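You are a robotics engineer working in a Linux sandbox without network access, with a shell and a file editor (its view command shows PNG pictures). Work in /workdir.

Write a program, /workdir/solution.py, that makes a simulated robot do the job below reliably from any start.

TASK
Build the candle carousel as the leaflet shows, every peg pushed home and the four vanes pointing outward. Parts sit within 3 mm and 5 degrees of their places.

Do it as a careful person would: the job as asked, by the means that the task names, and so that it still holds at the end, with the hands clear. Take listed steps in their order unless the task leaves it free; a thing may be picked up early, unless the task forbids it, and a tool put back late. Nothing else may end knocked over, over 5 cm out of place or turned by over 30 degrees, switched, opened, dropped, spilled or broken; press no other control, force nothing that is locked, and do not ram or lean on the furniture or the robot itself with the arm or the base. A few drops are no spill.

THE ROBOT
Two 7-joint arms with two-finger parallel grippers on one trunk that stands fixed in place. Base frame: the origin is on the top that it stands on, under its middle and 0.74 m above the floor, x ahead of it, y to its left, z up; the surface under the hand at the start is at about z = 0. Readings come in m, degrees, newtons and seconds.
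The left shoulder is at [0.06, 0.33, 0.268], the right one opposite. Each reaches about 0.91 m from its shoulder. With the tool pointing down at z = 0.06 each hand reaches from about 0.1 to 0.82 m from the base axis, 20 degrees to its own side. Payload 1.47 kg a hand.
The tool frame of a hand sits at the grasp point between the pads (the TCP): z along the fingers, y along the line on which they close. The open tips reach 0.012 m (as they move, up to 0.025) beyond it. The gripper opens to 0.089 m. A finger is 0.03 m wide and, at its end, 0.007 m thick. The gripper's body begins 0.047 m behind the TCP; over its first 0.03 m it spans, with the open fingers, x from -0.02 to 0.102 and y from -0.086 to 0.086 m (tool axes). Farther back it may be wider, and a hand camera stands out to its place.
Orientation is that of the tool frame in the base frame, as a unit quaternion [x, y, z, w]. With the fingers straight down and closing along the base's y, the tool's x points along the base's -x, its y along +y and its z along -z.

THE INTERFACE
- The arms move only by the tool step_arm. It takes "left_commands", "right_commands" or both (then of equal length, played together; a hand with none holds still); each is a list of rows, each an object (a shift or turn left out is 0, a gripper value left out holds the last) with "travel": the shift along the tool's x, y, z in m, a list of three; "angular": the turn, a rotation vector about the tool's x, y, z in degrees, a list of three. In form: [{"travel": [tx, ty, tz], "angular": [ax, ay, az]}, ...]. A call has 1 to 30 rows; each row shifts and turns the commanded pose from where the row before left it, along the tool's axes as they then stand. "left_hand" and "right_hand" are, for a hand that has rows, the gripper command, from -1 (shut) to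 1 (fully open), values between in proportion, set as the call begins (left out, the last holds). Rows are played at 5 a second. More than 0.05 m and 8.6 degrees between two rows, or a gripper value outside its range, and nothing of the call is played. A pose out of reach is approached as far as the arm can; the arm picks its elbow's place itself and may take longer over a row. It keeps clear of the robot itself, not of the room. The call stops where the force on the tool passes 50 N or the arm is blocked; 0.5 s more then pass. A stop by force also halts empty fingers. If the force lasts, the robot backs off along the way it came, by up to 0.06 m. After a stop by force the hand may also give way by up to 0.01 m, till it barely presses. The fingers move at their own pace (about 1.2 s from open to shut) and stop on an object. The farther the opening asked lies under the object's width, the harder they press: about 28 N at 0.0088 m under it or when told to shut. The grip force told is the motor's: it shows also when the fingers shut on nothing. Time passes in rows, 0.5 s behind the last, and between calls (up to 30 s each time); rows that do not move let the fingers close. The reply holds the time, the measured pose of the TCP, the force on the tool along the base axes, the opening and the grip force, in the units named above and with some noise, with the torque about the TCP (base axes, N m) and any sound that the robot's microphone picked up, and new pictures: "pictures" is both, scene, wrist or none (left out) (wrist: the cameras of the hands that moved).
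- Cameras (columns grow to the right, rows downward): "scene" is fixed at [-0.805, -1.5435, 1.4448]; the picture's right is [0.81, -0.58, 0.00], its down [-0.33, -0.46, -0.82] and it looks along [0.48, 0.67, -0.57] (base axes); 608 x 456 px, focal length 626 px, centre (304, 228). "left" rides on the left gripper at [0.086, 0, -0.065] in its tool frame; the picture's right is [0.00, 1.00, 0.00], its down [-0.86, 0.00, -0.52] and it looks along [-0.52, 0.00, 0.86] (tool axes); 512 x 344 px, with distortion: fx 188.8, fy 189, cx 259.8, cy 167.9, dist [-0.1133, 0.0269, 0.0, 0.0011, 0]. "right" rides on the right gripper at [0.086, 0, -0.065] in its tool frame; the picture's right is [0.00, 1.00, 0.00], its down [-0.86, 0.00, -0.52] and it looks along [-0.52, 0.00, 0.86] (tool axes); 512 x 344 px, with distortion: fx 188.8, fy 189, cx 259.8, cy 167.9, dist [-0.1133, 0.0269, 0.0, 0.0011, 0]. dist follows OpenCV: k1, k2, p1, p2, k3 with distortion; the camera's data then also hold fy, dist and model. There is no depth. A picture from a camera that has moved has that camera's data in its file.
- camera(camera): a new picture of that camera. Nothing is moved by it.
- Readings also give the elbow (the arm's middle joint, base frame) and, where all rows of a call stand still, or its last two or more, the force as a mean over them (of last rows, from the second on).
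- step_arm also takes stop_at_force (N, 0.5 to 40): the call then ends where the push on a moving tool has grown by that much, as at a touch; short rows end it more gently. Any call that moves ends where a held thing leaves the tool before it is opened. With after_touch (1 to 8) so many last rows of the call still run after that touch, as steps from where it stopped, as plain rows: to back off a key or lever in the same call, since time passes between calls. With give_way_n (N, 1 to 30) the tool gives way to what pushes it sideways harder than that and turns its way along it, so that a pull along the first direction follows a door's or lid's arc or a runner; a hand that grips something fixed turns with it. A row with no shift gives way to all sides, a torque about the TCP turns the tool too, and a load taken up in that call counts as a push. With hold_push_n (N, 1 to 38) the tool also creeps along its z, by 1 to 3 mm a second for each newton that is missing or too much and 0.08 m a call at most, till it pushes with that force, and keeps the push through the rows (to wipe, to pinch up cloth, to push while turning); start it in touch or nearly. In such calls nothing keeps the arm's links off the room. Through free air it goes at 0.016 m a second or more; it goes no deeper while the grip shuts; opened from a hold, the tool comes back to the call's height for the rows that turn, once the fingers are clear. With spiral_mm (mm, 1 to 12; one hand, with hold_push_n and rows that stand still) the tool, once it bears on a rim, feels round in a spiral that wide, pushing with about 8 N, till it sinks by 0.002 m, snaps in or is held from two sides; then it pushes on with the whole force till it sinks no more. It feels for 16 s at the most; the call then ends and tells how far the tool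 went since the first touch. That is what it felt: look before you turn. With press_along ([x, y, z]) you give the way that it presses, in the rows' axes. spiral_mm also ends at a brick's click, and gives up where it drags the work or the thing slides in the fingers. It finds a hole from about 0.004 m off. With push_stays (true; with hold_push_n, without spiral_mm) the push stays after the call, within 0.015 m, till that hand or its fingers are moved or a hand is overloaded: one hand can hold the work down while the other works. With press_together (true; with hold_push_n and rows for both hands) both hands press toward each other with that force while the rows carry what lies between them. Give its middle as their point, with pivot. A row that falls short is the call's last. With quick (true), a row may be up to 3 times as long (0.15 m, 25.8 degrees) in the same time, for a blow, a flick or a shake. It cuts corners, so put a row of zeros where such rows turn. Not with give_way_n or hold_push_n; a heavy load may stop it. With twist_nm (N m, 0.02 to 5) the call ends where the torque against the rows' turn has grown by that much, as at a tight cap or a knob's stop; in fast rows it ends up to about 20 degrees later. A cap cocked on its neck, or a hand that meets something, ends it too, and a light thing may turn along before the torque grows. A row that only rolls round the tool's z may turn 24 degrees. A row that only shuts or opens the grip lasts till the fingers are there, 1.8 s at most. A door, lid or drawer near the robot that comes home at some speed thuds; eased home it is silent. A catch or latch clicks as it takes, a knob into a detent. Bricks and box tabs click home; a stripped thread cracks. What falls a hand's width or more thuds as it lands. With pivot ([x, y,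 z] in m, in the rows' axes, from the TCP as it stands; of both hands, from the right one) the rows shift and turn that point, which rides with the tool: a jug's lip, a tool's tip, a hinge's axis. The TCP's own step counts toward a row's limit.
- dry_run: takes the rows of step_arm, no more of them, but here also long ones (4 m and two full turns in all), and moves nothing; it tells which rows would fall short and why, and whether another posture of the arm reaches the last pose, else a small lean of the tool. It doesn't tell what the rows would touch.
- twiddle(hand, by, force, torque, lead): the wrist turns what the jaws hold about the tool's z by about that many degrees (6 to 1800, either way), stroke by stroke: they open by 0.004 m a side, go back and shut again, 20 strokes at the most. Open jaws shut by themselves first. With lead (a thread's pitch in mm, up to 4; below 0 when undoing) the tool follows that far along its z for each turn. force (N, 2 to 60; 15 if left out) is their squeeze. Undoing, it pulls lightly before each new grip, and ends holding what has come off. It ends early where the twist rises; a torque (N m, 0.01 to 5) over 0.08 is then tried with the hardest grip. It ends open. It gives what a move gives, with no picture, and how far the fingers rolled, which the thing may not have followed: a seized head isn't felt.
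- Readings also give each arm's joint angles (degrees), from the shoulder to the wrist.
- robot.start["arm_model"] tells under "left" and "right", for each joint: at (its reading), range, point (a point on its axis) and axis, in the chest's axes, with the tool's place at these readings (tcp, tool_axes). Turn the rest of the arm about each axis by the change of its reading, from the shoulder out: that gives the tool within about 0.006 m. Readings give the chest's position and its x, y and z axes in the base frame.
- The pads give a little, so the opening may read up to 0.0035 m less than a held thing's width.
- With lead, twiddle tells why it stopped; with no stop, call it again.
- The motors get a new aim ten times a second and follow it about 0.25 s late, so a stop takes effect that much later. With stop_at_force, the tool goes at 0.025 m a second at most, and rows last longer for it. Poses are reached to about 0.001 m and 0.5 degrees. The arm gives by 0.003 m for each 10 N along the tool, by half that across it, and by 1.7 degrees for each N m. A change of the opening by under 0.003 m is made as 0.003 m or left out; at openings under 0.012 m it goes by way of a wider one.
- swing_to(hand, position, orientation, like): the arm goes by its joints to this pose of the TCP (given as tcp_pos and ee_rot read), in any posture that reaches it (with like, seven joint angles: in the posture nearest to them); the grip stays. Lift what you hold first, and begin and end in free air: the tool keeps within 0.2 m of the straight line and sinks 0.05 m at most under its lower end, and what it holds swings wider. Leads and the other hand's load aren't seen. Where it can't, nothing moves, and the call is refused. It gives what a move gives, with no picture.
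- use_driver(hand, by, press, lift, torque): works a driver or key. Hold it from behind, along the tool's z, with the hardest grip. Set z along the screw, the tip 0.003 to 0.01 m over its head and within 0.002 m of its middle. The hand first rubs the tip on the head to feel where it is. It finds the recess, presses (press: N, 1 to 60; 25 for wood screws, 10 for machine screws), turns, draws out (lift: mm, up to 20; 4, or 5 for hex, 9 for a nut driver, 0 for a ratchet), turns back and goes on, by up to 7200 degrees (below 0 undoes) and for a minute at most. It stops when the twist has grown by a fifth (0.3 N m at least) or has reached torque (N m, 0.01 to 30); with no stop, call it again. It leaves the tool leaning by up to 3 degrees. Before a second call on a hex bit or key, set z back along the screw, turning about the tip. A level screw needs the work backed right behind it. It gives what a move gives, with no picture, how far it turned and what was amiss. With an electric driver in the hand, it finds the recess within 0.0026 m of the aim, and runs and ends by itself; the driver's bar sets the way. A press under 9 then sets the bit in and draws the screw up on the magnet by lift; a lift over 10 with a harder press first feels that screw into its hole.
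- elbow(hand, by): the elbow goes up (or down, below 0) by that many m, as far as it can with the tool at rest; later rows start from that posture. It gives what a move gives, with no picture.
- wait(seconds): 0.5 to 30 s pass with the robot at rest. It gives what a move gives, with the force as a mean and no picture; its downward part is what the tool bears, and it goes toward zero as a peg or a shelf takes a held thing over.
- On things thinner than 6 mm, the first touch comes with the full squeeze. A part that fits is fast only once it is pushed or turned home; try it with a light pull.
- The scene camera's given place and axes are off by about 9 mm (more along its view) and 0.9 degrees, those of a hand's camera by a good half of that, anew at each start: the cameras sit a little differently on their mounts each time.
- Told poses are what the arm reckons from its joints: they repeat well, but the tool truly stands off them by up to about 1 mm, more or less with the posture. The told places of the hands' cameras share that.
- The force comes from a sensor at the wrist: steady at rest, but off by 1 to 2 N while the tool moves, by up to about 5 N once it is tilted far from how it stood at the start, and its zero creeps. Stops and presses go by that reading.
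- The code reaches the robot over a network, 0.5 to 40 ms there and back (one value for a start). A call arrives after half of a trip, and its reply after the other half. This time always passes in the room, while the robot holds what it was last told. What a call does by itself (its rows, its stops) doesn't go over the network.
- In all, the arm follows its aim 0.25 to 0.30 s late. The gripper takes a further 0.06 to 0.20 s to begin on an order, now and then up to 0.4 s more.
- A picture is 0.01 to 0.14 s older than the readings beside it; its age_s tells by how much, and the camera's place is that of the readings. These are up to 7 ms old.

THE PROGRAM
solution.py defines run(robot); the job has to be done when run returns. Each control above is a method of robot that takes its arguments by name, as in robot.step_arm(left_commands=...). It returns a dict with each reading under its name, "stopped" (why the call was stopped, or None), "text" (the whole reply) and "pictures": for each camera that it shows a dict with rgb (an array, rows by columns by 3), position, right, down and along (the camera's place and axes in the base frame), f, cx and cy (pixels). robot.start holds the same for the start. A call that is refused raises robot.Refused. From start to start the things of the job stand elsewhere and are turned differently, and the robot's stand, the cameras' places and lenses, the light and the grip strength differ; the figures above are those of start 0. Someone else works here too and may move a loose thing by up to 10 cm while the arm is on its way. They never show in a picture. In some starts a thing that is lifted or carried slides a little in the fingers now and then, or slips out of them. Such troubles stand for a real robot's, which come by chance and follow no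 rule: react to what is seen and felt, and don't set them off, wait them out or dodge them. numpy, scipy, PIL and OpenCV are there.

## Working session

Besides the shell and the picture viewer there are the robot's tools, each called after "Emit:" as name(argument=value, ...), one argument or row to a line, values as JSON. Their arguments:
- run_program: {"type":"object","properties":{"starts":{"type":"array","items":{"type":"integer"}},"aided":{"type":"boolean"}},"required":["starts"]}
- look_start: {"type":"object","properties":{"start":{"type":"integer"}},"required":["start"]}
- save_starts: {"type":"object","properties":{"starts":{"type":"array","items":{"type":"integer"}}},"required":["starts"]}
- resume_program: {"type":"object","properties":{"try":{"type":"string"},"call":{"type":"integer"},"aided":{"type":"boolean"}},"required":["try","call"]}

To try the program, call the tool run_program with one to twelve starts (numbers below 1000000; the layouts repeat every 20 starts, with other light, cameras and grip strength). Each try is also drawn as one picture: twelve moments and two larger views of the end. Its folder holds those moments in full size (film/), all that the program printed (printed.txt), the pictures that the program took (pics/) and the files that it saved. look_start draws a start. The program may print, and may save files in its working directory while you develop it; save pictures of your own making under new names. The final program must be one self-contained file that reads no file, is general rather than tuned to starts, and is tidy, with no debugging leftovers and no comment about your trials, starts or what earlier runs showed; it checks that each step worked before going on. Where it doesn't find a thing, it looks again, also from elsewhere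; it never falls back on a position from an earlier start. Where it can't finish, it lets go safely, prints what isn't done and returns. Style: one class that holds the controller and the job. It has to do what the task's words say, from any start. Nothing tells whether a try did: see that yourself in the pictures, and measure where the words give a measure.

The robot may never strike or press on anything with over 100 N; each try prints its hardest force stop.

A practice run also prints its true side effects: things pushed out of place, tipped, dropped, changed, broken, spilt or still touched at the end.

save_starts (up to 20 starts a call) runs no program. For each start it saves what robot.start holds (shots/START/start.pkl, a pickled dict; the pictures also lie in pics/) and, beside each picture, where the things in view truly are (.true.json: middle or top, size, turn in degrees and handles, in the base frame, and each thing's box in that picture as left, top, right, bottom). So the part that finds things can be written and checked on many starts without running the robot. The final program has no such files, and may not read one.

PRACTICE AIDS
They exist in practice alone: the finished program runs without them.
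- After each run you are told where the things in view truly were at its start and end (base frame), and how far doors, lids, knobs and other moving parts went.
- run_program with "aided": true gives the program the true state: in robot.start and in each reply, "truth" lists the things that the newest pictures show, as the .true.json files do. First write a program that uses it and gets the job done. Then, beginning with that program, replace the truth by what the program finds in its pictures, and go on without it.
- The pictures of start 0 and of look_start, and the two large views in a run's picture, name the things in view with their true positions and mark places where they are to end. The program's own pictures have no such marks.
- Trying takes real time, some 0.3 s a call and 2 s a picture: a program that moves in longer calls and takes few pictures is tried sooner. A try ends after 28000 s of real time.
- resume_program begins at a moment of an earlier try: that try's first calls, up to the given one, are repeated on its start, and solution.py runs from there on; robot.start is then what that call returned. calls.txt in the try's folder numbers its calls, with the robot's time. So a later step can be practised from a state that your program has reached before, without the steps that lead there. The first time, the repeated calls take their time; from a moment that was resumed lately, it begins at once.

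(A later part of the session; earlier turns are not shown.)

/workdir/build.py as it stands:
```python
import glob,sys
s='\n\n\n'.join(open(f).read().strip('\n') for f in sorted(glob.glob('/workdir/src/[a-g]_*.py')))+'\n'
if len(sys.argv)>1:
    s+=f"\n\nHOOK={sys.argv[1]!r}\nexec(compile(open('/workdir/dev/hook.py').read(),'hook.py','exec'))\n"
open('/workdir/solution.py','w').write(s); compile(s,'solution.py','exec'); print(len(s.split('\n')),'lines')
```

```bash
cd /workdir && cat src/e_find.py src/f_plan.py; cat dev/sumr.py
```

```text
# ------------------------------------------------------------------ searching

def gather(views, known, stuffs, low, high, cell):
    """For a grid of places, how well the views agree that each stuff is there (from -1 to 1).

    A view has no say where a known thing hides the place or shows the same stuff behind it.
    """
    grid = np.stack(np.meshgrid(*[np.arange(a, b, cell, np.float32) for a, b in zip(low, high)], indexing="ij"), -1)
    sights = []
    for view in views:
        rays = pixel_rays(view.lens, view.image.shape[:2])[::2, ::2]
        hit = cast(staged(view, known), rays.reshape(-1, 3))
        depth = ndimage.minimum_filter(hit.depth.reshape(rays.shape[:2]), 3)
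        alike = [ndimage.maximum_filter(hit.stuff.reshape(rays.shape[:2]) == stuff, 3) for stuff in stuffs]
        sights.append((view, np.float32(inverse(camera_pose(view))), depth, alike))

    def poll(places):
        votes, voters = np.zeros((2, len(stuffs), len(places)), np.float32)
        for view, pose, depth, alike in sights:
            points = places @ pose[:3, :3].T + pose[:3, 3]
            pixels = project(view, points)
            seen = np.flatnonzero(within(view, pixels))
            column, row = (pixels[seen] / 2 + 0.5).astype(int).T
            distance = np.linalg.norm(points[seen], axis=1)
            say = (distance < depth[row, column] + 4) * np.minimum(250 / distance, 1.5)
            for k, stuff in enumerate(stuffs):
                vote = 2 * colour_at(view, stuff, pixels[seen]) - 1
                weight = say * ~(alike[k][row, column] & (vote > -0.6))
                votes[k, seen] += weight * vote
                voters[k, seen] += weight
        return votes / (voters + 0.7)

    return np.stack([poll(slab.reshape(-1, 3)) for slab in grid], 1).reshape(-1, *grid.shape[:3])


def probes(kind, rest):
    """Points on a resting part and just outside it, with their stuffs and signed weights."""
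    shape = kind.model
    eyes = carry(inverse(rest), [carry(turn("z", 60 * k), (shape.radius + 150, 0, 400)) for k in range(6)])
    points, normals, stuffs = skin(shape, eyes, int(40 + shape.radius))
    outer = points + 5 * normals
    clear = clearance(shape, np.eye(4), outer) > 4
    return (carry(rest, np.vstack([points - normals, outer[clear]])), np.r_[stuffs, stuffs[clear]],
            np.float32([1 / len(points)] * len(points) + [-0.5 / clear.sum()] * clear.sum()))


def guesses(views, known, kind, centre, span):
    """Rough poses of a kind of part near a place, in a list for each promising spot, the best first."""
    cell, margin = kind.cell, kind.model.radius + 3 * kind.cell
    stuffs = sorted(set(kind.model.stuff) - {STEEL})
    low = np.r_[np.asarray(centre[:2]) - span - margin, 0]
    high = np.r_[np.asarray(centre[:2]) + span + margin, kind.ceiling]
    evidence = np.pad(gather(views, known, stuffs, low, high, cell), ((0, 0), (0, 0), (0, 0), (0, 1)))
    promise = ndimage.uniform_filter(evidence[stuffs.index(kind.stuff)].max(2).clip(0) ** 2, int(0.4 * margin / cell))
    border = int(margin / cell)
    seeds = 2 * np.argwhere(promise[border:-border:2, border:-border:2] > 0.04) + border
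    seeds = seeds[np.argsort(-promise[tuple(seeds.T)])[:600]]
    if not len(seeds):
        return []
    strides = np.array(evidence.strides) // evidence.itemsize
    yaws, levels = np.arange(0, 360, kind.yaw_step), np.array(kind.levels)
    scores = np.zeros((len(kind.rests), len(yaws), len(seeds), len(levels)))
    for rest, table in zip(kind.rests, scores):
        points, stuff, weight = probes(kind, rest)
        layer = np.searchsorted(stuffs, stuff).clip(0, len(stuffs) - 1) * strides[0]
        up = np.rint((points[:, 2] + levels[:, None]) / cell).astype(int).clip(0, evidence.shape[3] - 1)
        for k, yaw in enumerate(yaws):
            across = np.rint(carry(turn("z", yaw), points)[:, :2] / cell).astype(int) @ strides[1:3]
            table[k] = evidence.ravel()[(seeds @ strides[1:3])[:, None, None] + (layer + across + up)] @ weight
    spots, least = [], max(0.55 * scores.max(), 0.05)
    while scores.max() > least and len(spots) < 5:
        near = np.flatnonzero(
            np.linalg.norm(seeds - seeds[scores.max((0, 1, 3)).argmax()], axis=1) * cell < 0.5 * margin)
        local, poses = scores[:, :, near], []
        while local.max() > least and len(poses) < 60:
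            rest, yaw, seed, level = np.unravel_index(local.argmax(), local.shape)
            poses.append(shift(*(low[:2] + cell * seeds[near[seed]]), levels[level])
                         @ turn("z", yaws[yaw]) @ kind.rests[rest])
            local[rest, np.abs(wrap(yaws - yaws[yaw])) < 100] = 0
        scores[:, :, near] = 0
        spots.append(poses)
    return spots


def weigh(views, known, thing):
    """Notes how well a thing's colours match, and gives the pixels that it explains, less those it contradicts."""
    gain = right = total = 0
    for view in views:
        pixels = project(view, carry(in_camera(view, thing), thing.model.points))
        pixels = pixels[within(view, pixels)].astype(int)
        if len(pixels):
            (left, top), (last, bottom) = pixels.min(0), pixels.max(0)
            step = 1 + int(np.sqrt((last - left) * (bottom - top)) / 110)
            window = np.s_[top:bottom + 2:step, left:last + 2:step]
            rays = pixel_rays(view.lens, view.image.shape[:2])[window]
            size, rays = rays.shape[:2], rays.reshape(-1, 3)
            own = cast([(thing.model, in_camera(view, thing))], rays)
            covered = np.flatnonzero(own.owner == 0)
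            behind = cast(staged(view, known), rays[covered])
            shows = own.depth[covered] < behind.depth
            stuff = own.stuff[covered][shows]
            match = view.looks[(slice(None), *window)].reshape(HAND + 1, -1)[stuff, covered[shows]] / 255
            gain += ((2 * match - 1) * (behind.stuff[shows] != stuff)).sum() * step ** 2
            inner = ndimage.binary_erosion((own.owner == 0).reshape(size)).ravel()[covered[shows]] + 0.15
            right, total = right + match @ inner, total + inner.sum()
    thing.colour = right / max(total, 15)
    return gain


def best_views(views, known, thing, count):
    """The views that show most of a thing."""
    shown = [visible_edges(view, [thing] + known, 0).weight.sum() for view in views]
    return [views[k] for k in np.argsort(shown)[::-1][:count] if shown[k] > 5]


def unrest(known, thing):
    """How far a thing is from lying still: the gap that it would tip or fall through, or its depth in the ground."""
    points = carry(thing.pose, thing.model.points)
    gaps = np.min([points[:, 2]] + [clearance(other.model, other.pose, points) for other in known], 0)
    sides = (points - carry(thing.pose, thing.kind.centre)) @ np.array(turns("z", *range(0, 360, 30)))[:, 0, :3].T > -2
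    plugged_in = gaps.min() < -3
    tipping = 0 if plugged_in else np.where(sides, gaps[:, None], 30).min(0).max()
    return max(tipping, np.minimum(-gaps, FELT_LEVEL - points[:, 2]).max())


def try_pose(views, known, kind, pose, reaches=(6, 4, 2.5, 1.5), spread=None, pivot=None, prior=None, axes=np.eye(4)):
    thing, spread = make_thing(kind, pose), kind.spread if spread is None else spread
    fit(views, known + [thing], [free(thing, spread, pivot, prior, axes=axes)], reaches)
    doubt = 0.04 * max(unrest(known, thing) - 2.5, 0)
    thing.merit = (2 * thing.score - 1 - doubt) * thing.shown + weigh(views, known, thing) / 4
    return thing


def convincing(thing):
    return bool(thing) and thing.score > 0.42 and thing.colour > 0.55 and thing.shown > (5 if thing.held else 12)


def likeliest(things):
    return max(things, key=lambda thing: thing.merit)


def among_twins(views, known, thing):
    """The best of a fitted thing and the poses in which it would look much the same."""
    return likeliest([try_pose(views, known, thing.kind, thing.pose @ twin, (4, 2.5, 1.5))
                      for twin in [np.eye(4)] + thing.kind.twins])


def search(views, known, kind, centre, span):
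    """Matches for one more part of a kind near a place, the best first."""
    finds = []
    for poses in guesses(views, known, kind, centre, span):
        some = best_views(views, known, make_thing(kind, poses[0]), 4)
        poses.sort(key=lambda pose: -weigh(some, known, make_thing(kind, pose)))
        finds.append(likeliest(try_pose(some, known, kind, pose) for pose in poses[:6]))
    for find in sorted(finds, key=lambda find: -find.score * find.colour):
        yield among_twins(best_views(views, known, find, 4), known, find)


# ------------------------------------------------------------------ planning

BACK = 60.0
GRAZE = -0.7
WRIST_LENGTH = 270.0
HANDOVER_COST = 20.0


def bearings(hand, poses):
    """For tool poses: their tilt vectors, the yaw at which the wrist is centred, and the wrist's turn from there."""
    along = poses[:, :3, 2]
    tilts = unit(np.cross(-Z, along)) * np.degrees(np.arccos(np.clip(-along[:, 2:], -1, 1)))
    level = Rotation.from_rotvec(-tilts, degrees=True).apply(poses[:, :3, 0])
    centre = heading((poses[:, :3, 3] - WRIST_LENGTH * along - hand.shoulder).T) + 180 - 9 * hand.side
    return tilts, centre, wrap(heading(-level.T) - centre)


def strain(hand, poses):
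    """How awkward tool poses are for an arm: tilted, at the end of the wrist's turn, too near or too far."""
    tilts, _, twist = bearings(hand, poses)
    reach = np.linalg.norm((poses[:, :3, 3] - WRIST_LENGTH * poses[:, :3, 2] - hand.shoulder)[:, :2], axis=1)
    return (np.linalg.norm(tilts, axis=1) / 20) ** 2 + (np.abs(twist) / 150) ** 2 \
        + (np.maximum(np.abs(twist) - 135, 0) / 8) ** 2 \
        + (np.maximum(210 - reach, 0) / 18) ** 2 + (np.maximum(reach - 420, 0) / 70) ** 2


def line(start, goal, pitch, angle):
    """Poses along the straight way to a goal, at most a pitch and an angle apart."""
    count = int(max(apart(start, goal) / (pitch, angle))) + 1
    twist = to_twist(inverse(start) @ goal)
    return [start @ from_twist(twist * (k + 1) / count) for k in range(count)]


def sweep(hand, start, goal, pitch, angle):
    """Like line, from the hand's present attitude, but turning the way round that the wrist can."""
    tilts, centre, twist = bearings(hand, np.array([start, goal]))
    if min(abs(twist[0]), abs(hand.roll)) > 125 and twist[0] * hand.roll * hand.side < 0:
        twist[0] -= 360 * np.sign(twist[0])
    a, b = np.c_[[start[:3, 3], goal[:3, 3]], tilts, centre + twist]
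    count = int(max(np.linalg.norm((b - a)[:3]) / pitch, (np.linalg.norm((b - a)[3:6]) + abs(b[6] - a[6])) / angle)) + 1
    return [from_twist(way[:6]) @ turn("z", way[6]) @ DOWN for way in np.linspace(a, b, count + 1)[1:]]


def backed(pose, distance=BACK):
    return pose @ shift(z=-distance)


def withdrawal(pose):
    return [backed(pose, distance) for distance in (0, 12, 26, 42, BACK)]


def bulk(opening, load=None):
    """Test points on a hand and on what it holds."""
    return np.vstack(hand_points(round(opening)) + ((carry(load.pose, load.model.points[::4]),) if load else ()))


def room(obstacles, poses, points):
    """Least distance between obstacles and points that ride through poses."""
    spots = np.vstack([carry(pose, points) for pose in poses])
    low, high = spots.min(0) - 30, spots.max(0) + 30
    least = 30.0
    for shape, pose in obstacles:
        middle = carry(pose, shape.middle)
        if np.linalg.norm(middle - middle.clip(low, high)) < shape.radius:
            least = min(least, clearance(shape, pose, spots).min())
    return least


def crowding(obstacles, poses, opening, least=0.8):
    """Cost of the hand's nearness to obstacles at poses, or None where the fingers have less than the least room."""
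    tips, body = hand_points(opening)
    gap = room(obstacles, poses, tips)
    space = room(obstacles, poses, body) if gap > least else 0
    return 12 * np.exp(-gap / 2.2) + 12 * np.exp((4 - space) / 6) if space > 2 else None


def grasp_cost(obstacles, shape, pose, option):
    """Cost of closing on a part at option.pose, or None where there is no room; sets option.opening."""
    width, costs = option.grasp.width + abs(option.grasp.skew) // 6, {}
    if room([(shape, pose)], [option.pose], hand_points(width + 3)[0]) < 0.5 \
            or crowding(obstacles, [option.pose], width, GRAZE) is None:
        return None
    way = withdrawal(option.pose)
    for extra, cost in ((18, 0), (12, 2), (8, 5)):
        opening = max(width + extra, 13)
        if cost < min(costs.values(), default=np.inf) and crowding([(shape, pose)], way, opening) is not None:
            crowded = crowding(obstacles, way, opening, GRAZE)
            costs.update({} if crowded is None else {opening: cost + crowded})
    option.opening = min(costs, key=costs.get, default=None)
    return costs.get(option.opening)


def grasp_options(thing, grasps, floor=-np.inf):
    """All tool poses for grasps of a thing, but those that take the hand under a floor level."""
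    pose = thing.pose
    if thing.kind.folds == ROUND:
        pose = pose @ turn("z", heading(pose[2, :3] if 20 < lean(pose) < 160 else pose[0, :3]))
    for grasp in grasps:
        poses = pose @ thing.kind.symmetries @ grasp.pose
        lowest = (poses[:, 2, :3] @ hand_corners(grasp.width + 8).T).min(1) + poses[:, 2, 3]
        yield grasp, poses[lowest > floor]


def least_prospect(grasp):
    """The least that it can cost to go on from a grasp to a seat."""
    return (HANDOVER_COST + 6) * grasp.handovers or (lean(grasp.hold @ DOWN) / 20) ** 2


def cheapest(options, *tests, patience=4000):
    """An option of about the least cost.  Each test adds to the cost or rules it out, and is run only when needed."""
    heap = [(option.cost, k, 0) for k, option in enumerate(options)]
    heapq.heapify(heap)
    while heap and patience > 0:
        _, k, passed = heapq.heappop(heap)
        if passed == len(tests):
            return options[k]
        extra = tests[passed](options[k])
        if extra is None:
            patience -= 5 ** passed
        else:
            options[k].cost += extra
            heapq.heappush(heap, (options[k].cost - 1.5 * (passed + 1), k, passed + 1))
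    return None
# python3 dev/sumr.py 029 : setbacks and the last survey's errors of each run
import sys,glob,re,numpy as np
for d in sorted(glob.glob(f'/workdir/runs/{sys.argv[1]}_*')):
    L=open(d+'/log.txt').read().split('\n')
    k=max(i for i,l in enumerate(L) if ' mounts ' in l); z=[]
    for l in L[k+1:]:
        m=re.search(r'err \[(.*?)\]',l)
        if m and 'HOME' in l: z.append(float(m[1].split()[2]))
    print(d[-12:],L[-2][:34],'home',len(z),'z err %.1f..%.1f'%(min(z or [0]),max(z or [0])),'truings',sum('truing True' in l for l in L),'feedfail',sum('feed False' in l for l in L))
    for i,l in enumerate(L):
        if '!!' in l or 'NOTE' in l and 'changed by as much' not in l or 'Traceback' in l: print('   ',i+1,re.sub(' +',' ',l)[:170])
```

Emit:
run_program(
  starts=[380,384,397,381,385,391,392,394,398,399],
  aided=true,
)

```text
start 380: the program ran to its end; ended at 1372 s after 910 calls; force stops 0; side effects: none; picture: runs/033_start380/film.png
truly, at the start (base frame, m): carousel base middle [0.275, -0.025, 0.028], turned -90.0 degrees; tree spindle middle [0.32, 0.115, 0.102], turned -90.0 degrees; turned pillar middle [0.315, 0.19, 0.082], turned -90.0 degrees; turned pillar middle [0.315, 0.245, 0.082], turned -90.0 degrees; yoke bar middle [0.395, 0.165, 0.02], turned -90.0 degrees; rotor hub middle [0.39, -0.14, 0.022], turned -90.0 degrees; wooden vane middle [0.055, -0.196, 0.012], turned 22.0 degrees; wooden vane middle [0.275, -0.253, 0.028], turned -90.0 degrees; wooden vane middle [0.335, -0.253, 0.028], turned -90.0 degrees; wooden vane middle [0.395, -0.253, 0.028], turned -90.0 degrees; carousel candle middle [0.23, 0.115, 0.05], turned -90.0 degrees; carousel candle middle [0.23, 0.16, 0.05], turned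 -90.0 degrees; carousel candle middle [0.23, 0.205, 0.05], turned -90.0 degrees; carousel candle middle [0.23, 0.25, 0.05], turned -90.0 degrees; leaflet middle [0.556, -0.207, 0.133], turned -90.0 degrees; yellow t-shirt middle [0.574, 0.136, 0.035], its own corners (two of the hem, then the upper outer ends) [[0.598, 0.076, 0.001], [0.551, 0.127, 0.001], [0.585, 0.242, 0.001], [0.613, 0.16, 0.001]], the middle of its top edge [0.595, 0.152, 0.077], 17% lying open
truly, at the end (base frame, m): carousel base middle [0.275, -0.025, 0.028], turned -90.0 degrees; tree spindle middle [0.275, -0.025, 0.118], turned -120.0 degrees; turned pillar middle [0.275, -0.075, 0.098], turned -105.0 degrees; turned pillar middle [0.275, 0.025, 0.098], turned 15.0 degrees; yoke bar middle [0.275, -0.025, 0.161], turned -90.0 degrees; rotor hub middle [0.276, -0.025, 0.193], turned -135.0 degrees; wooden vane middle [0.319, 0.018, 0.203], turned 45.0 degrees; wooden vane middle [0.233, 0.018, 0.203], turned 135.0 degrees; wooden vane middle [0.233, -0.068, 0.203], turned -135.0 degrees; wooden vane middle [0.319, -0.068, 0.202], turned -45.0 degrees; carousel candle middle [0.327, 0.019, 0.066], turned -175.0 degrees; carousel candle middle [0.223, 0.018, 0.066], turned 4.0 degrees; carousel candle middle [0.223, -0.069, 0.066], turned 150.0 degrees; carousel candle middle [0.327, -0.069, 0.066], turned -90.0 degrees
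Setback: the left arm: stopped in row 6 (left hand): the force on the tool changed by as much as was asked; the commanded pose now lies on the row's line, as far along as the tool got.
The carousel is built.

start 384: the program ran to its end; ended at 1264 s after 906 calls; force stops 0; side effects: none; picture: runs/033_start384/film.png
truly, at the start (base frame, m): carousel base middle [0.325, 0.025, 0.028], turned -90.0 degrees; tree spindle middle [0.37, 0.165, 0.102], turned -90.0 degrees; turned pillar middle [0.365, 0.24, 0.082], turned -90.0 degrees; turned pillar middle [0.365, 0.295, 0.082], turned -90.0 degrees; yoke bar middle [0.46, 0.182, 0.02], turned 75.0 degrees; rotor hub middle [0.44, -0.09, 0.022], turned -90.0 degrees; wooden vane middle [0.162, -0.206, 0.017], turned 171.0 degrees; wooden vane middle [0.325, -0.203, 0.028], turned -90.0 degrees; wooden vane middle [0.385, -0.203, 0.028], turned -90.0 degrees; wooden vane middle [0.339, -0.12, 0.024], turned -174.0 degrees; carousel candle middle [0.28, 0.165, 0.05], turned -90.0 degrees; carousel candle middle [0.28, 0.21, 0.05], turned -90.0 degrees; carousel candle middle [0.28, 0.255, 0.05], turned -90.0 degrees; carousel candle middle [0.28, 0.3, 0.05], turned -90.0 degrees; yellow t-shirt middle [0.624, 0.186, 0.035], its own corners (two of the hem, then the upper outer ends) [[0.648, 0.126, 0.001], [0.601, 0.177, 0.001], [0.635, 0.292, 0.001], [0.663, 0.21, 0.001]], the middle of its top edge [0.645, 0.202, 0.077], 17% lying open; parts board middle [0.34, 0.025, 0.014], turned -90.0 degrees
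truly, at the end (base frame, m): carousel base middle [0.325, 0.025, 0.028], turned -90.0 degrees; tree spindle middle [0.325, 0.025, 0.118], turned -120.0 degrees; turned pillar middle [0.325, -0.025, 0.098], turned -105.0 degrees; turned pillar middle [0.325, 0.075, 0.098], turned -1.0 degrees; yoke bar middle [0.325, 0.025, 0.161], turned 90.0 degrees; rotor hub middle [0.325, 0.025, 0.193], turned 136.0 degrees; wooden vane middle [0.368, 0.068, 0.203], turned 46.0 degrees; wooden vane middle [0.283, -0.019, 0.203], turned -134.0 degrees; wooden vane middle [0.369, -0.017, 0.203], turned -44.0 degrees; wooden vane middle [0.282, 0.067, 0.203], turned 136.0 degrees; carousel candle middle [0.273, -0.019, 0.066], turned 15.0 degrees; carousel candle middle [0.377, 0.069, 0.066], turned 30.0 degrees; carousel candle middle [0.273, 0.069, 0.066], turned 135.0 degrees
The carousel is built.

start 397: the program ran to its end; ended at 1523 s after 1001 calls; force stops 0; side effects: none; picture: runs/033_start397/film.png
truly, at the start (base frame, m): carousel base middle [0.25, -0.091, 0.028], turned -94.0 degrees; tree spindle middle [0.286, 0.122, 0.102], turned -110.0 degrees; turned pillar middle [0.315, 0.19, 0.082], turned -90.0 degrees; turned pillar middle [0.315, 0.245, 0.082], turned -90.0 degrees; yoke bar middle [0.395, 0.165, 0.02], turned -90.0 degrees; rotor hub middle [0.407, -0.048, 0.022], turned 91.0 degrees; wooden vane middle [0.185, -0.283, 0.024], turned 121.0 degrees; wooden vane middle [0.275, -0.253, 0.028], turned -90.0 degrees; wooden vane middle [0.335, -0.253, 0.028], turned -90.0 degrees; wooden vane middle [0.415, -0.231, 0.024], turned 83.0 degrees; carousel candle middle [0.23, 0.115, 0.05], turned -90.0 degrees; carousel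 candle middle [0.23, 0.16, 0.05], turned -90.0 degrees; carousel candle middle [0.23, 0.205, 0.05], turned -90.0 degrees; carousel candle middle [0.23, 0.25, 0.05], turned -90.0 degrees; leaflet middle [0.55, -0.225, 0.133], turned -90.0 degrees; yellow t-shirt middle [0.574, 0.136, 0.035], its own corners (two of the hem, then the upper outer ends) [[0.598, 0.076, 0.001], [0.551, 0.127, 0.001], [0.585, 0.242, 0.001], [0.613, 0.16, 0.001]], the middle of its top edge [0.595, 0.152, 0.077], 17% lying open
truly, at the end (base frame, m): carousel base middle [0.25, -0.091, 0.028], turned -94.0 degrees; tree spindle middle [0.25, -0.091, 0.118], turned -138.0 degrees; turned pillar middle [0.253, -0.041, 0.098], turned 25.0 degrees; turned pillar middle [0.246, -0.141, 0.098], turned -154.0 degrees; yoke bar middle [0.25, -0.091, 0.161], turned -94.0 degrees; rotor hub middle [0.25, -0.091, 0.193], turned -49.0 degrees; wooden vane middle [0.296, -0.051, 0.203], turned 41.0 degrees; wooden vane middle [0.21, -0.046, 0.203], turned 131.0 degrees; wooden vane middle [0.204, -0.132, 0.202], turned -139.0 degrees; wooden vane middle [0.29, -0.137, 0.203], turned -49.0 degrees; carousel candle middle [0.195, -0.131, 0.066], turned -154.0 degrees; carousel candle middle [0.305, -0.051, 0.066], turned -4.0 degrees; carousel candle middle [0.299, -0.138, 0.066], turned 26.0 degrees; carousel candle middle [0.201, -0.044, 0.066], turned 101.0 degrees
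The carousel is built.

start 381: the program ran to its end; ended at 1212 s after 844 calls; force stops 0; side effects: none; picture: runs/033_start381/film.png
truly, at the start (base frame, m): carousel base middle [0.234, -0.039, 0.028], turned 107.0 degrees; tree spindle middle [0.32, 0.115, 0.102], turned -90.0 degrees; turned pillar middle [0.315, 0.19, 0.082], turned -90.0 degrees; turned pillar middle [0.315, 0.245, 0.082], turned -90.0 degrees; yoke bar middle [0.395, 0.165, 0.02], turned -90.0 degrees; rotor hub middle [0.402, -0.067, 0.022], turned 7.0 degrees; wooden vane middle [0.173, -0.248, 0.024], turned 111.0 degrees; wooden vane middle [0.275, -0.253, 0.028], turned -90.0 degrees; wooden vane middle [0.335, -0.253, 0.028], turned -90.0 degrees; wooden vane middle [0.395, -0.253, 0.028], turned -90.0 degrees; carousel candle middle [0.23, 0.115, 0.05], turned -90.0 degrees; carousel candle middle [0.23, 0.16, 0.05], turned -90.0 degrees; carousel candle middle [0.23, 0.205, 0.05], turned -90.0 degrees; carousel candle middle [0.23, 0.25, 0.05], turned -90.0 degrees; leaflet middle [0.55, -0.225, 0.133], turned -90.0 degrees; yellow t-shirt middle [0.574, 0.136, 0.035], its own corners (two of the hem, then the upper outer ends) [[0.598, 0.076, 0.001], [0.551, 0.127, 0.001], [0.585, 0.242, 0.001], [0.613, 0.16, 0.001]], the middle of its top edge [0.595, 0.152, 0.077], 17% lying open
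truly, at the end (base frame, m): carousel base middle [0.234, -0.039, 0.028], turned 107.0 degrees; tree spindle middle [0.235, -0.039, 0.118], turned -119.0 degrees; turned pillar middle [0.249, -0.087, 0.098], turned -73.0 degrees; turned pillar middle [0.219, 0.009, 0.098], turned 3.0 degrees; yoke bar middle [0.234, -0.039, 0.161], turned -73.0 degrees; rotor hub middle [0.235, -0.039, 0.193], turned -118.0 degrees; wooden vane middle [0.263, 0.015, 0.203], turned 62.0 degrees; wooden vane middle [0.181, -0.011, 0.203], turned 152.0 degrees; wooden vane middle [0.206, -0.093, 0.203], turned -118.0 degrees; wooden vane middle [0.289, -0.067, 0.203], turned -28.0 degrees; carousel candle middle [0.271, 0.018, 0.066], turned -148.0 degrees; carousel candle middle [0.197, -0.096, 0.066], turned -178.0 degrees; carousel candle middle [0.297, -0.065, 0.066], turned -13.0 degrees; carousel candle middle [0.172, -0.013, 0.066], turned 154.0 degrees
The carousel is built.

start 385: the program ran to its end; ended at 1205 s after 858 calls; force stops 0; side effects: none; picture: runs/033_start385/film.png
truly, at the start (base frame, m): carousel base middle [0.325, 0.025, 0.028], turned -90.0 degrees; tree spindle middle [0.37, 0.165, 0.102], turned -90.0 degrees; turned pillar middle [0.365, 0.24, 0.082], turned -90.0 degrees; turned pillar middle [0.365, 0.295, 0.082], turned -90.0 degrees; yoke bar middle [0.445, 0.215, 0.02], turned -90.0 degrees; rotor hub middle [0.44, -0.09, 0.022], turned -90.0 degrees; wooden vane middle [0.134, -0.174, 0.011], turned 141.0 degrees; wooden vane middle [0.325, -0.203, 0.028], turned -90.0 degrees; wooden vane middle [0.385, -0.203, 0.028], turned -90.0 degrees; wooden vane middle [0.445, -0.203, 0.028], turned -90.0 degrees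; carousel candle middle [0.28, 0.165, 0.05], turned -90.0 degrees; carousel candle middle [0.28, 0.21, 0.05], turned -90.0 degrees; carousel candle middle [0.28, 0.255, 0.05], turned -90.0 degrees; carousel candle middle [0.28, 0.3, 0.05], turned -90.0 degrees; leaflet middle [0.6, -0.175, 0.133], turned -90.0 degrees; yellow t-shirt middle [0.624, 0.186, 0.035], its own corners (two of the hem, then the upper outer ends) [[0.648, 0.126, 0.001], [0.601, 0.177, 0.001], [0.635, 0.292, 0.001], [0.663, 0.21, 0.001]], the middle of its top edge [0.645, 0.202, 0.077], 17% lying open
truly, at the end (base frame, m): carousel base middle [0.325, 0.025, 0.028], turned -90.0 degrees; tree spindle middle [0.325, 0.025, 0.118], turned -120.0 degrees; turned pillar middle [0.325, -0.025, 0.098], turned -90.0 degrees; turned pillar middle [0.325, 0.075, 0.098], turned 0.0 degrees; yoke bar middle [0.325, 0.025, 0.161], turned -90.0 degrees; rotor hub middle [0.325, 0.025, 0.193], turned 135.0 degrees; wooden vane middle [0.367, 0.069, 0.203], turned 45.0 degrees; wooden vane middle [0.281, 0.068, 0.202], turned 135.0 degrees; wooden vane middle [0.282, -0.018, 0.203], turned -135.0 degrees; wooden vane middle [0.368, -0.017, 0.203], turned -45.0 degrees; carousel candle middle [0.273, -0.019, 0.066], turned 15.0 degrees; carousel candle middle [0.378, 0.069, 0.066], turned 30.0 degrees; carousel candle middle [0.273, 0.069, 0.066], turned 134.0 degrees; carousel candle middle [0.378, -0.019, 0.066], turned -59.0 degrees
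The carousel is built.

start 391: the program ran to its end; ended at 1317 s after 894 calls; force stops 0; side effects: none; picture: runs/033_start391/film.png
truly, at the start (base frame, m): carousel base middle [0.304, -0.005, 0.028], turned 20.0 degrees; tree spindle middle [0.37, 0.165, 0.102], turned -90.0 degrees; turned pillar middle [0.365, 0.24, 0.082], turned -90.0 degrees; turned pillar middle [0.365, 0.295, 0.082], turned -90.0 degrees; yoke bar middle [0.445, 0.215, 0.02], turned -90.0 degrees; rotor hub middle [0.469, 0.089, 0.022], turned -87.0 degrees; wooden vane middle [0.213, -0.187, 0.024], turned -94.0 degrees; wooden vane middle [0.325, -0.203, 0.028], turned -90.0 degrees; wooden vane middle [0.385, -0.203, 0.028], turned -90.0 degrees; wooden vane middle [0.445, -0.203, 0.028], turned -90.0 degrees; carousel candle middle [0.28, 0.165, 0.05], turned -90.0 degrees; carousel candle middle [0.28, 0.21, 0.05], turned -90.0 degrees; carousel candle middle [0.28, 0.255, 0.05], turned -90.0 degrees; carousel candle middle [0.28, 0.3, 0.05], turned -90.0 degrees; leaflet middle [0.6, -0.175, 0.133], turned -90.0 degrees; yellow t-shirt middle [0.624, 0.186, 0.035], its own corners (two of the hem, then the upper outer ends) [[0.648, 0.126, 0.001], [0.601, 0.177, 0.001], [0.635, 0.292, 0.001], [0.663, 0.21, 0.001]], the middle of its top edge [0.645, 0.202, 0.077], 17% lying open
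truly, at the end (base frame, m): carousel base middle [0.304, -0.005, 0.028], turned 20.0 degrees; tree spindle middle [0.304, -0.005, 0.118], turned -129.0 degrees; turned pillar middle [0.257, -0.022, 0.098], turned 155.0 degrees; turned pillar middle [0.351, 0.012, 0.098], turned -55.0 degrees; yoke bar middle [0.304, -0.005, 0.161], turned -160.0 degrees; rotor hub middle [0.304, -0.005, 0.193], turned 64.0 degrees; wooden vane middle [0.331, 0.05, 0.203], turned 64.0 degrees; wooden vane middle [0.249, 0.022, 0.203], turned 154.0 degrees; wooden vane middle [0.277, -0.059, 0.203], turned -116.0 degrees; wooden vane middle [0.359, -0.031, 0.203], turned -26.0 degrees; carousel candle middle [0.327, 0.059, 0.066], turned 109.0 degrees; carousel candle middle [0.28, -0.069, 0.066], turned -115.0 degrees; carousel candle middle [0.363, -0.039, 0.066], turned -85.0 degrees; carousel candle middle [0.245, 0.03, 0.066], turned 80.0 degrees
The carousel is built.

start 392: the program ran to its end; ended at 1407 s after 983 calls; force stops 0; side effects: none; picture: runs/033_start392/film.png
truly, at the start (base frame, m): carousel base middle [0.325, 0.025, 0.028], turned -90.0 degrees; tree spindle middle [0.356, 0.183, 0.102], turned -176.0 degrees; turned pillar middle [0.365, 0.24, 0.082], turned -90.0 degrees; turned pillar middle [0.365, 0.295, 0.082], turned -90.0 degrees; yoke bar middle [0.465, 0.134, 0.02], turned 94.0 degrees; rotor hub middle [0.44, -0.09, 0.022], turned -90.0 degrees; wooden vane middle [0.18, -0.245, 0.018], turned 139.0 degrees; wooden vane middle [0.324, -0.115, 0.024], turned -180.0 degrees; wooden vane middle [0.385, -0.203, 0.028], turned -90.0 degrees; wooden vane middle [0.445, -0.203, 0.028], turned -90.0 degrees;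 carousel candle middle [0.28, 0.165, 0.05], turned -90.0 degrees; carousel candle middle [0.28, 0.21, 0.05], turned -90.0 degrees; carousel candle middle [0.28, 0.255, 0.05], turned -90.0 degrees; carousel candle middle [0.28, 0.3, 0.05], turned -90.0 degrees; leaflet middle [0.6, -0.175, 0.133], turned -90.0 degrees; parts board middle [0.34, 0.025, 0.014], turned -90.0 degrees
truly, at the end (base frame, m): carousel base middle [0.325, 0.025, 0.028], turned -90.0 degrees; tree spindle middle [0.325, 0.025, 0.118], turned 145.0 degrees; turned pillar middle [0.325, -0.025, 0.098], turned -77.0 degrees; turned pillar middle [0.325, 0.075, 0.098], turned 0.0 degrees; yoke bar middle [0.325, 0.025, 0.161], turned 90.0 degrees; rotor hub middle [0.325, 0.024, 0.193], turned 136.0 degrees; wooden vane middle [0.368, 0.068, 0.203], turned 46.0 degrees; wooden vane middle [0.282, 0.067, 0.203], turned 136.0 degrees; wooden vane middle [0.283, -0.019, 0.202], turned -134.0 degrees; wooden vane middle [0.369, -0.018, 0.203], turned -44.0 degrees; carousel candle middle [0.273, -0.019, 0.066], turned 23.0 degrees; carousel candle middle [0.378, 0.069, 0.066], turned 30.0 degrees; carousel candle middle [0.273, 0.068, 0.066], turned 146.0 degrees; carousel candle middle [0.378, -0.019, 0.066], turned -60.0 degrees
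The carousel is built.

start 394: the program ran to its end; ended at 1172 s after 813 calls; force stops 0; side effects: none; picture: runs/033_start394/film.png
truly, at the start (base frame, m): carousel base middle [0.275, -0.025, 0.028], turned -90.0 degrees; tree spindle middle [0.32, 0.115, 0.102], turned -90.0 degrees; turned pillar middle [0.315, 0.19, 0.082], turned -90.0 degrees; turned pillar middle [0.315, 0.245, 0.082], turned -90.0 degrees; yoke bar middle [0.428, 0.1, 0.02], turned 93.0 degrees; rotor hub middle [0.39, -0.14, 0.022], turned -90.0 degrees; wooden vane middle [0.189, -0.233, 0.024], turned -19.0 degrees; wooden vane middle [0.263, -0.138, 0.024], turned -12.0 degrees; wooden vane middle [0.335, -0.253, 0.028], turned -90.0 degrees; wooden vane middle [0.395, -0.253, 0.028], turned -90.0 degrees; carousel candle middle [0.23, 0.115, 0.05], turned -90.0 degrees; carousel candle middle [0.23, 0.16, 0.05], turned -90.0 degrees; carousel candle middle [0.23, 0.205, 0.05], turned -90.0 degrees; carousel candle middle [0.23, 0.25, 0.05], turned -90.0 degrees; leaflet middle [0.55, -0.225, 0.133], turned -90.0 degrees; yellow t-shirt middle [0.574, 0.136, 0.035], its own corners (two of the hem, then the upper outer ends) [[0.598, 0.076, 0.001], [0.551, 0.127, 0.001], [0.585, 0.242, 0.001], [0.613, 0.16, 0.001]], the middle of its top edge [0.595, 0.152, 0.077], 17% lying open
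truly, at the end (base frame, m): carousel base middle [0.275, -0.025, 0.028], turned -90.0 degrees; tree spindle middle [0.275, -0.025, 0.118], turned -105.0 degrees; turned pillar middle [0.275, -0.075, 0.098], turned -90.0 degrees; turned pillar middle [0.275, 0.025, 0.098], turned 15.0 degrees; yoke bar middle [0.275, -0.026, 0.161], turned 90.0 degrees; rotor hub middle [0.275, -0.025, 0.193], turned 136.0 degrees; wooden vane middle [0.318, 0.018, 0.202], turned 46.0 degrees; wooden vane middle [0.232, 0.017, 0.203], turned 136.0 degrees; wooden vane middle [0.233, -0.069, 0.203], turned -134.0 degrees; wooden vane middle [0.319, -0.068, 0.203], turned -44.0 degrees; carousel candle middle [0.223, -0.069, 0.066], turned -105.0 degrees; carousel candle middle [0.327, 0.019, 0.066], turned 30.0 degrees; carousel candle middle [0.223, 0.018, 0.066], turned 135.0 degrees; carousel candle middle [0.327, -0.069, 0.066], turned -44.0 degrees
The carousel is built.

start 398: the program ran to its end; ended at 1314 s after 901 calls; force stops 0; side effects: none; picture: runs/033_start398/film.png
truly, at the start (base frame, m): carousel base middle [0.31, -0.01, 0.028], turned -95.0 degrees; tree spindle middle [0.384, 0.151, 0.102], turned -90.0 degrees; turned pillar middle [0.379, 0.226, 0.082], turned -90.0 degrees; turned pillar middle [0.379, 0.281, 0.082], turned -90.0 degrees; yoke bar middle [0.459, 0.201, 0.02], turned -90.0 degrees; rotor hub middle [0.471, -0.026, 0.022], turned 179.0 degrees; wooden vane middle [0.176, -0.176, 0.012], turned 86.0 degrees; wooden vane middle [0.339, -0.217, 0.028], turned -90.0 degrees; wooden vane middle [0.399, -0.217, 0.028], turned -90.0 degrees; wooden vane middle [0.459, -0.217, 0.028], turned -90.0 degrees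; carousel candle middle [0.294, 0.151, 0.05], turned -90.0 degrees; carousel candle middle [0.294, 0.196, 0.05], turned -90.0 degrees; carousel candle middle [0.294, 0.241, 0.05], turned -90.0 degrees; carousel candle middle [0.294, 0.286, 0.05], turned -90.0 degrees; yellow t-shirt middle [0.624, 0.186, 0.035], its own corners (two of the hem, then the upper outer ends) [[0.648, 0.126, 0.001], [0.601, 0.177, 0.001], [0.635, 0.292, 0.001], [0.663, 0.21, 0.001]], the middle of its top edge [0.645, 0.202, 0.077], 17% lying open; leaflet middle [0.601, -0.175, 0.133], turned -90.0 degrees
truly, at the end (base frame, m): carousel base middle [0.31, -0.01, 0.028], turned -95.0 degrees; tree spindle middle [0.31, -0.01, 0.118], turned -111.0 degrees; turned pillar middle [0.306, -0.06, 0.098], turned -95.0 degrees; turned pillar middle [0.315, 0.039, 0.098], turned -5.0 degrees; yoke bar middle [0.31, -0.01, 0.161], turned -95.0 degrees; rotor hub middle [0.31, -0.01, 0.193], turned 41.0 degrees; wooden vane middle [0.356, 0.029, 0.203], turned 41.0 degrees; wooden vane middle [0.27, 0.035, 0.203], turned 131.0 degrees; wooden vane middle [0.264, -0.05, 0.202], turned -139.0 degrees; wooden vane middle [0.35, -0.056, 0.203], turned -49.0 degrees; carousel candle middle [0.255, -0.05, 0.066], turned 10.0 degrees; carousel candle middle [0.262, 0.037, 0.066], turned -170.0 degrees; carousel candle middle [0.366, 0.029, 0.066], turned -20.0 degrees; carousel candle middle [0.359, -0.058, 0.066], turned -64.0 degrees
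The carousel is built.

start 399: the program ran to its end; ended at 1208 s after 821 calls; force stops 0; side effects: none; picture: runs/033_start399/film.png
truly, at the start (base frame, m): carousel base middle [0.305, -0.02, 0.028], turned -1.0 degrees; tree spindle middle [0.37, 0.165, 0.102], turned -90.0 degrees; turned pillar middle [0.365, 0.24, 0.082], turned -90.0 degrees; turned pillar middle [0.365, 0.295, 0.082], turned -90.0 degrees; yoke bar middle [0.445, 0.215, 0.02], turned -90.0 degrees; rotor hub middle [0.44, -0.09, 0.022], turned -90.0 degrees; wooden vane middle [0.231, -0.33, 0.011], turned -170.0 degrees; wooden vane middle [0.325, -0.203, 0.028], turned -90.0 degrees; wooden vane middle [0.385, -0.203, 0.028], turned -90.0 degrees; wooden vane middle [0.445, -0.203, 0.028], turned -90.0 degrees; carousel candle middle [0.28, 0.165, 0.05], turned -90.0 degrees; carousel candle middle [0.28, 0.21, 0.05], turned -90.0 degrees; carousel candle middle [0.28, 0.255, 0.05], turned -90.0 degrees; carousel candle middle [0.28, 0.3, 0.05], turned -90.0 degrees; leaflet middle [0.6, -0.175, 0.133], turned -90.0 degrees; parts board middle [0.34, 0.025, 0.014], turned -90.0 degrees
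truly, at the end (base frame, m): carousel base middle [0.305, -0.02, 0.028], turned -1.0 degrees; tree spindle middle [0.305, -0.02, 0.118], turned -121.0 degrees; turned pillar middle [0.355, -0.021, 0.098], turned 0.0 degrees; turned pillar middle [0.255, -0.02, 0.098], turned 119.0 degrees; yoke bar middle [0.305, -0.021, 0.161], turned -1.0 degrees; rotor hub middle [0.305, -0.021, 0.193], turned -45.0 degrees; wooden vane middle [0.348, 0.023, 0.203], turned 45.0 degrees; wooden vane middle [0.262, 0.022, 0.203], turned 135.0 degrees; wooden vane middle [0.262, -0.064, 0.203], turned -135.0 degrees; carousel candle middle [0.349, 0.032, 0.066], turned 44.0 degrees; carousel candle middle [0.262, 0.032, 0.066], turned 59.0 degrees; carousel candle middle [0.348, -0.073, 0.066], turned -151.0 degrees
The carousel is built.
```

```bash
cd /workdir && timeout 60 python3 dev/sumr.py 033 | grep -v "as far as the arm can: row 1$"
```

```text
033_start380 1371.8 182.7  end calls 910 views  home 13 z err -0.0..1.7 truings 1 feedfail 0
    84  302.4 47.0 !! take RuntimeError("the left arm: stopped in row 6 (left hand): the force on the tool changed by as much as was asked; the commanded pose now lies on the ro
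033_start381 1211.7 137.8  end calls 844 views  home 13 z err -0.6..1.0 truings 0 feedfail 0
033_start384 1264.3 142.6  end calls 906 views  home 13 z err -0.1..1.5 truings 0 feedfail 0
033_start385 1205.4 130.1  end calls 858 views  home 13 z err -0.1..1.8 truings 0 feedfail 0
033_start391 1317.4 177.6  end calls 894 views  home 13 z err -0.1..1.1 truings 1 feedfail 0
033_start392 1406.8 172.2  end calls 983 views  home 13 z err 0.0..1.8 truings 1 feedfail 0
033_start394 1172.4 143.5  end calls 813 views  home 13 z err 0.1..1.3 truings 0 feedfail 0
033_start397 1522.7 195.6  end calls 1001 views home 13 z err 0.1..1.5 truings 2 feedfail 0
033_start398 1313.8 145.9  end calls 901 views  home 13 z err -0.1..1.5 truings 1 feedfail 0
033_start399 1208.2 143.0  end calls 821 views  home 13 z err -0.0..1.6 truings 0 feedfail 0
```

View /workdir/runs/033_start399/film.png

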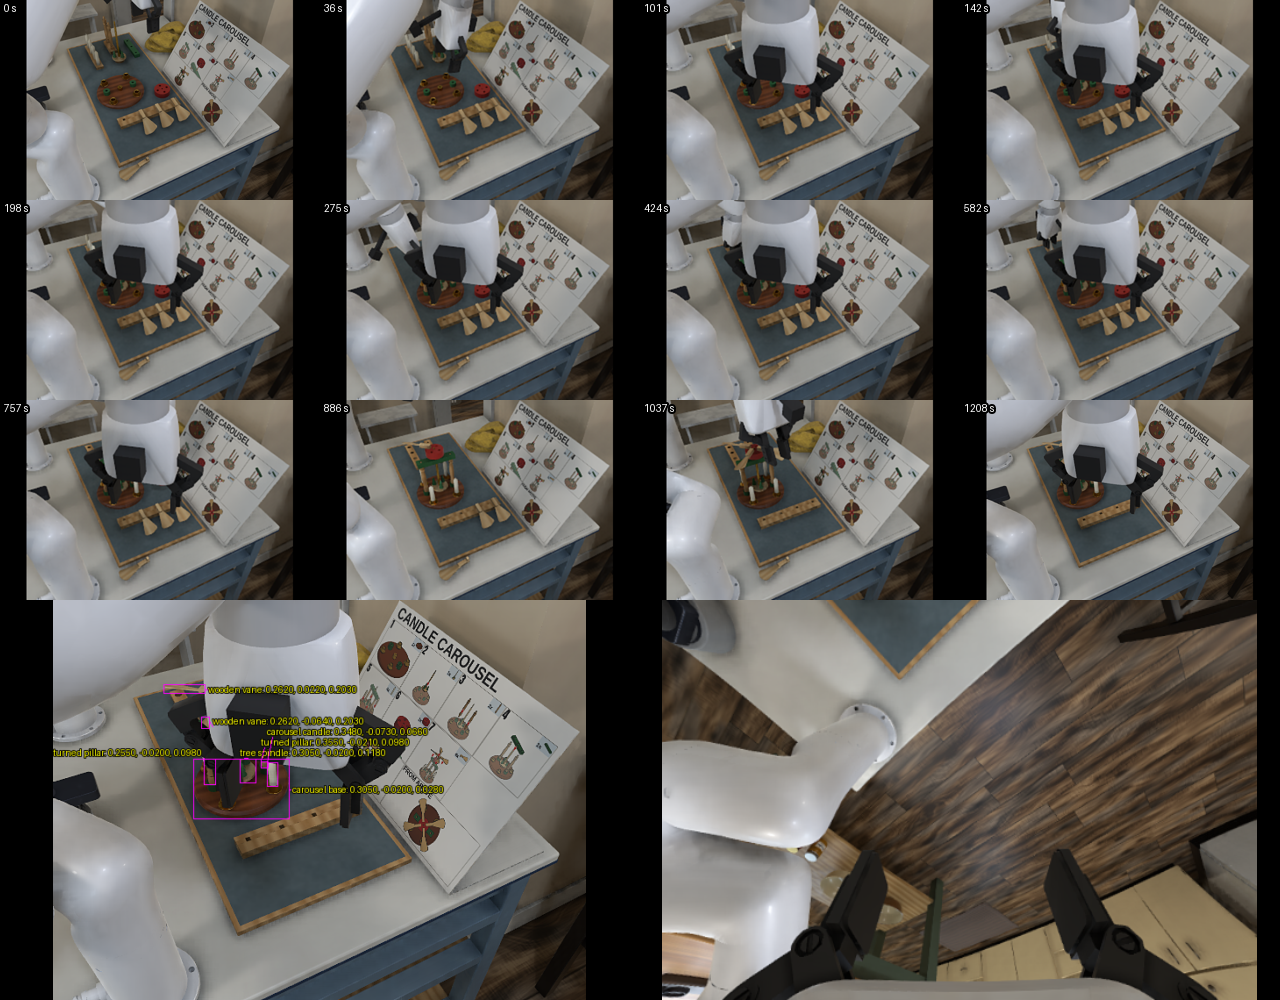

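```bash
cd /workdir && rm -rf src_033 && cp -r src src_033 && python3 build.py && awk 'length>120' solution.py | wc -l; tail -5 solution.py; grep -n "truth\|open(\|pickle\|import " solution.py; md5sum solution.py; df -h /workdir | tail -1
```

```text
1940 lines
0
        print("Not done: " + ", ".join(self.undone()) + "." if self.undone() else "The carousel is built.")


def run(robot):
    CarouselBuilder(robot).build()
7:import contextlib
8:import functools
9:import heapq
10:import itertools
11:from types import SimpleNamespace as Record
13:import cv2
14:import numpy as np
15:from scipy import ndimage
16:from scipy.spatial import ConvexHull
17:from scipy.spatial.transform import Rotation
1201:    def look_open(self, hand):
1220:            views.append(self.look_open(hand) if hand.opening < 80 else self.look(hand))
1626:            view = self.look_open(hand)
1813:        view = self.look_open(hand)
50ec254637903050d65b3ce252d5bf3a  solution.py
/dev/vda        252G  6.4G   75G   8% /
```

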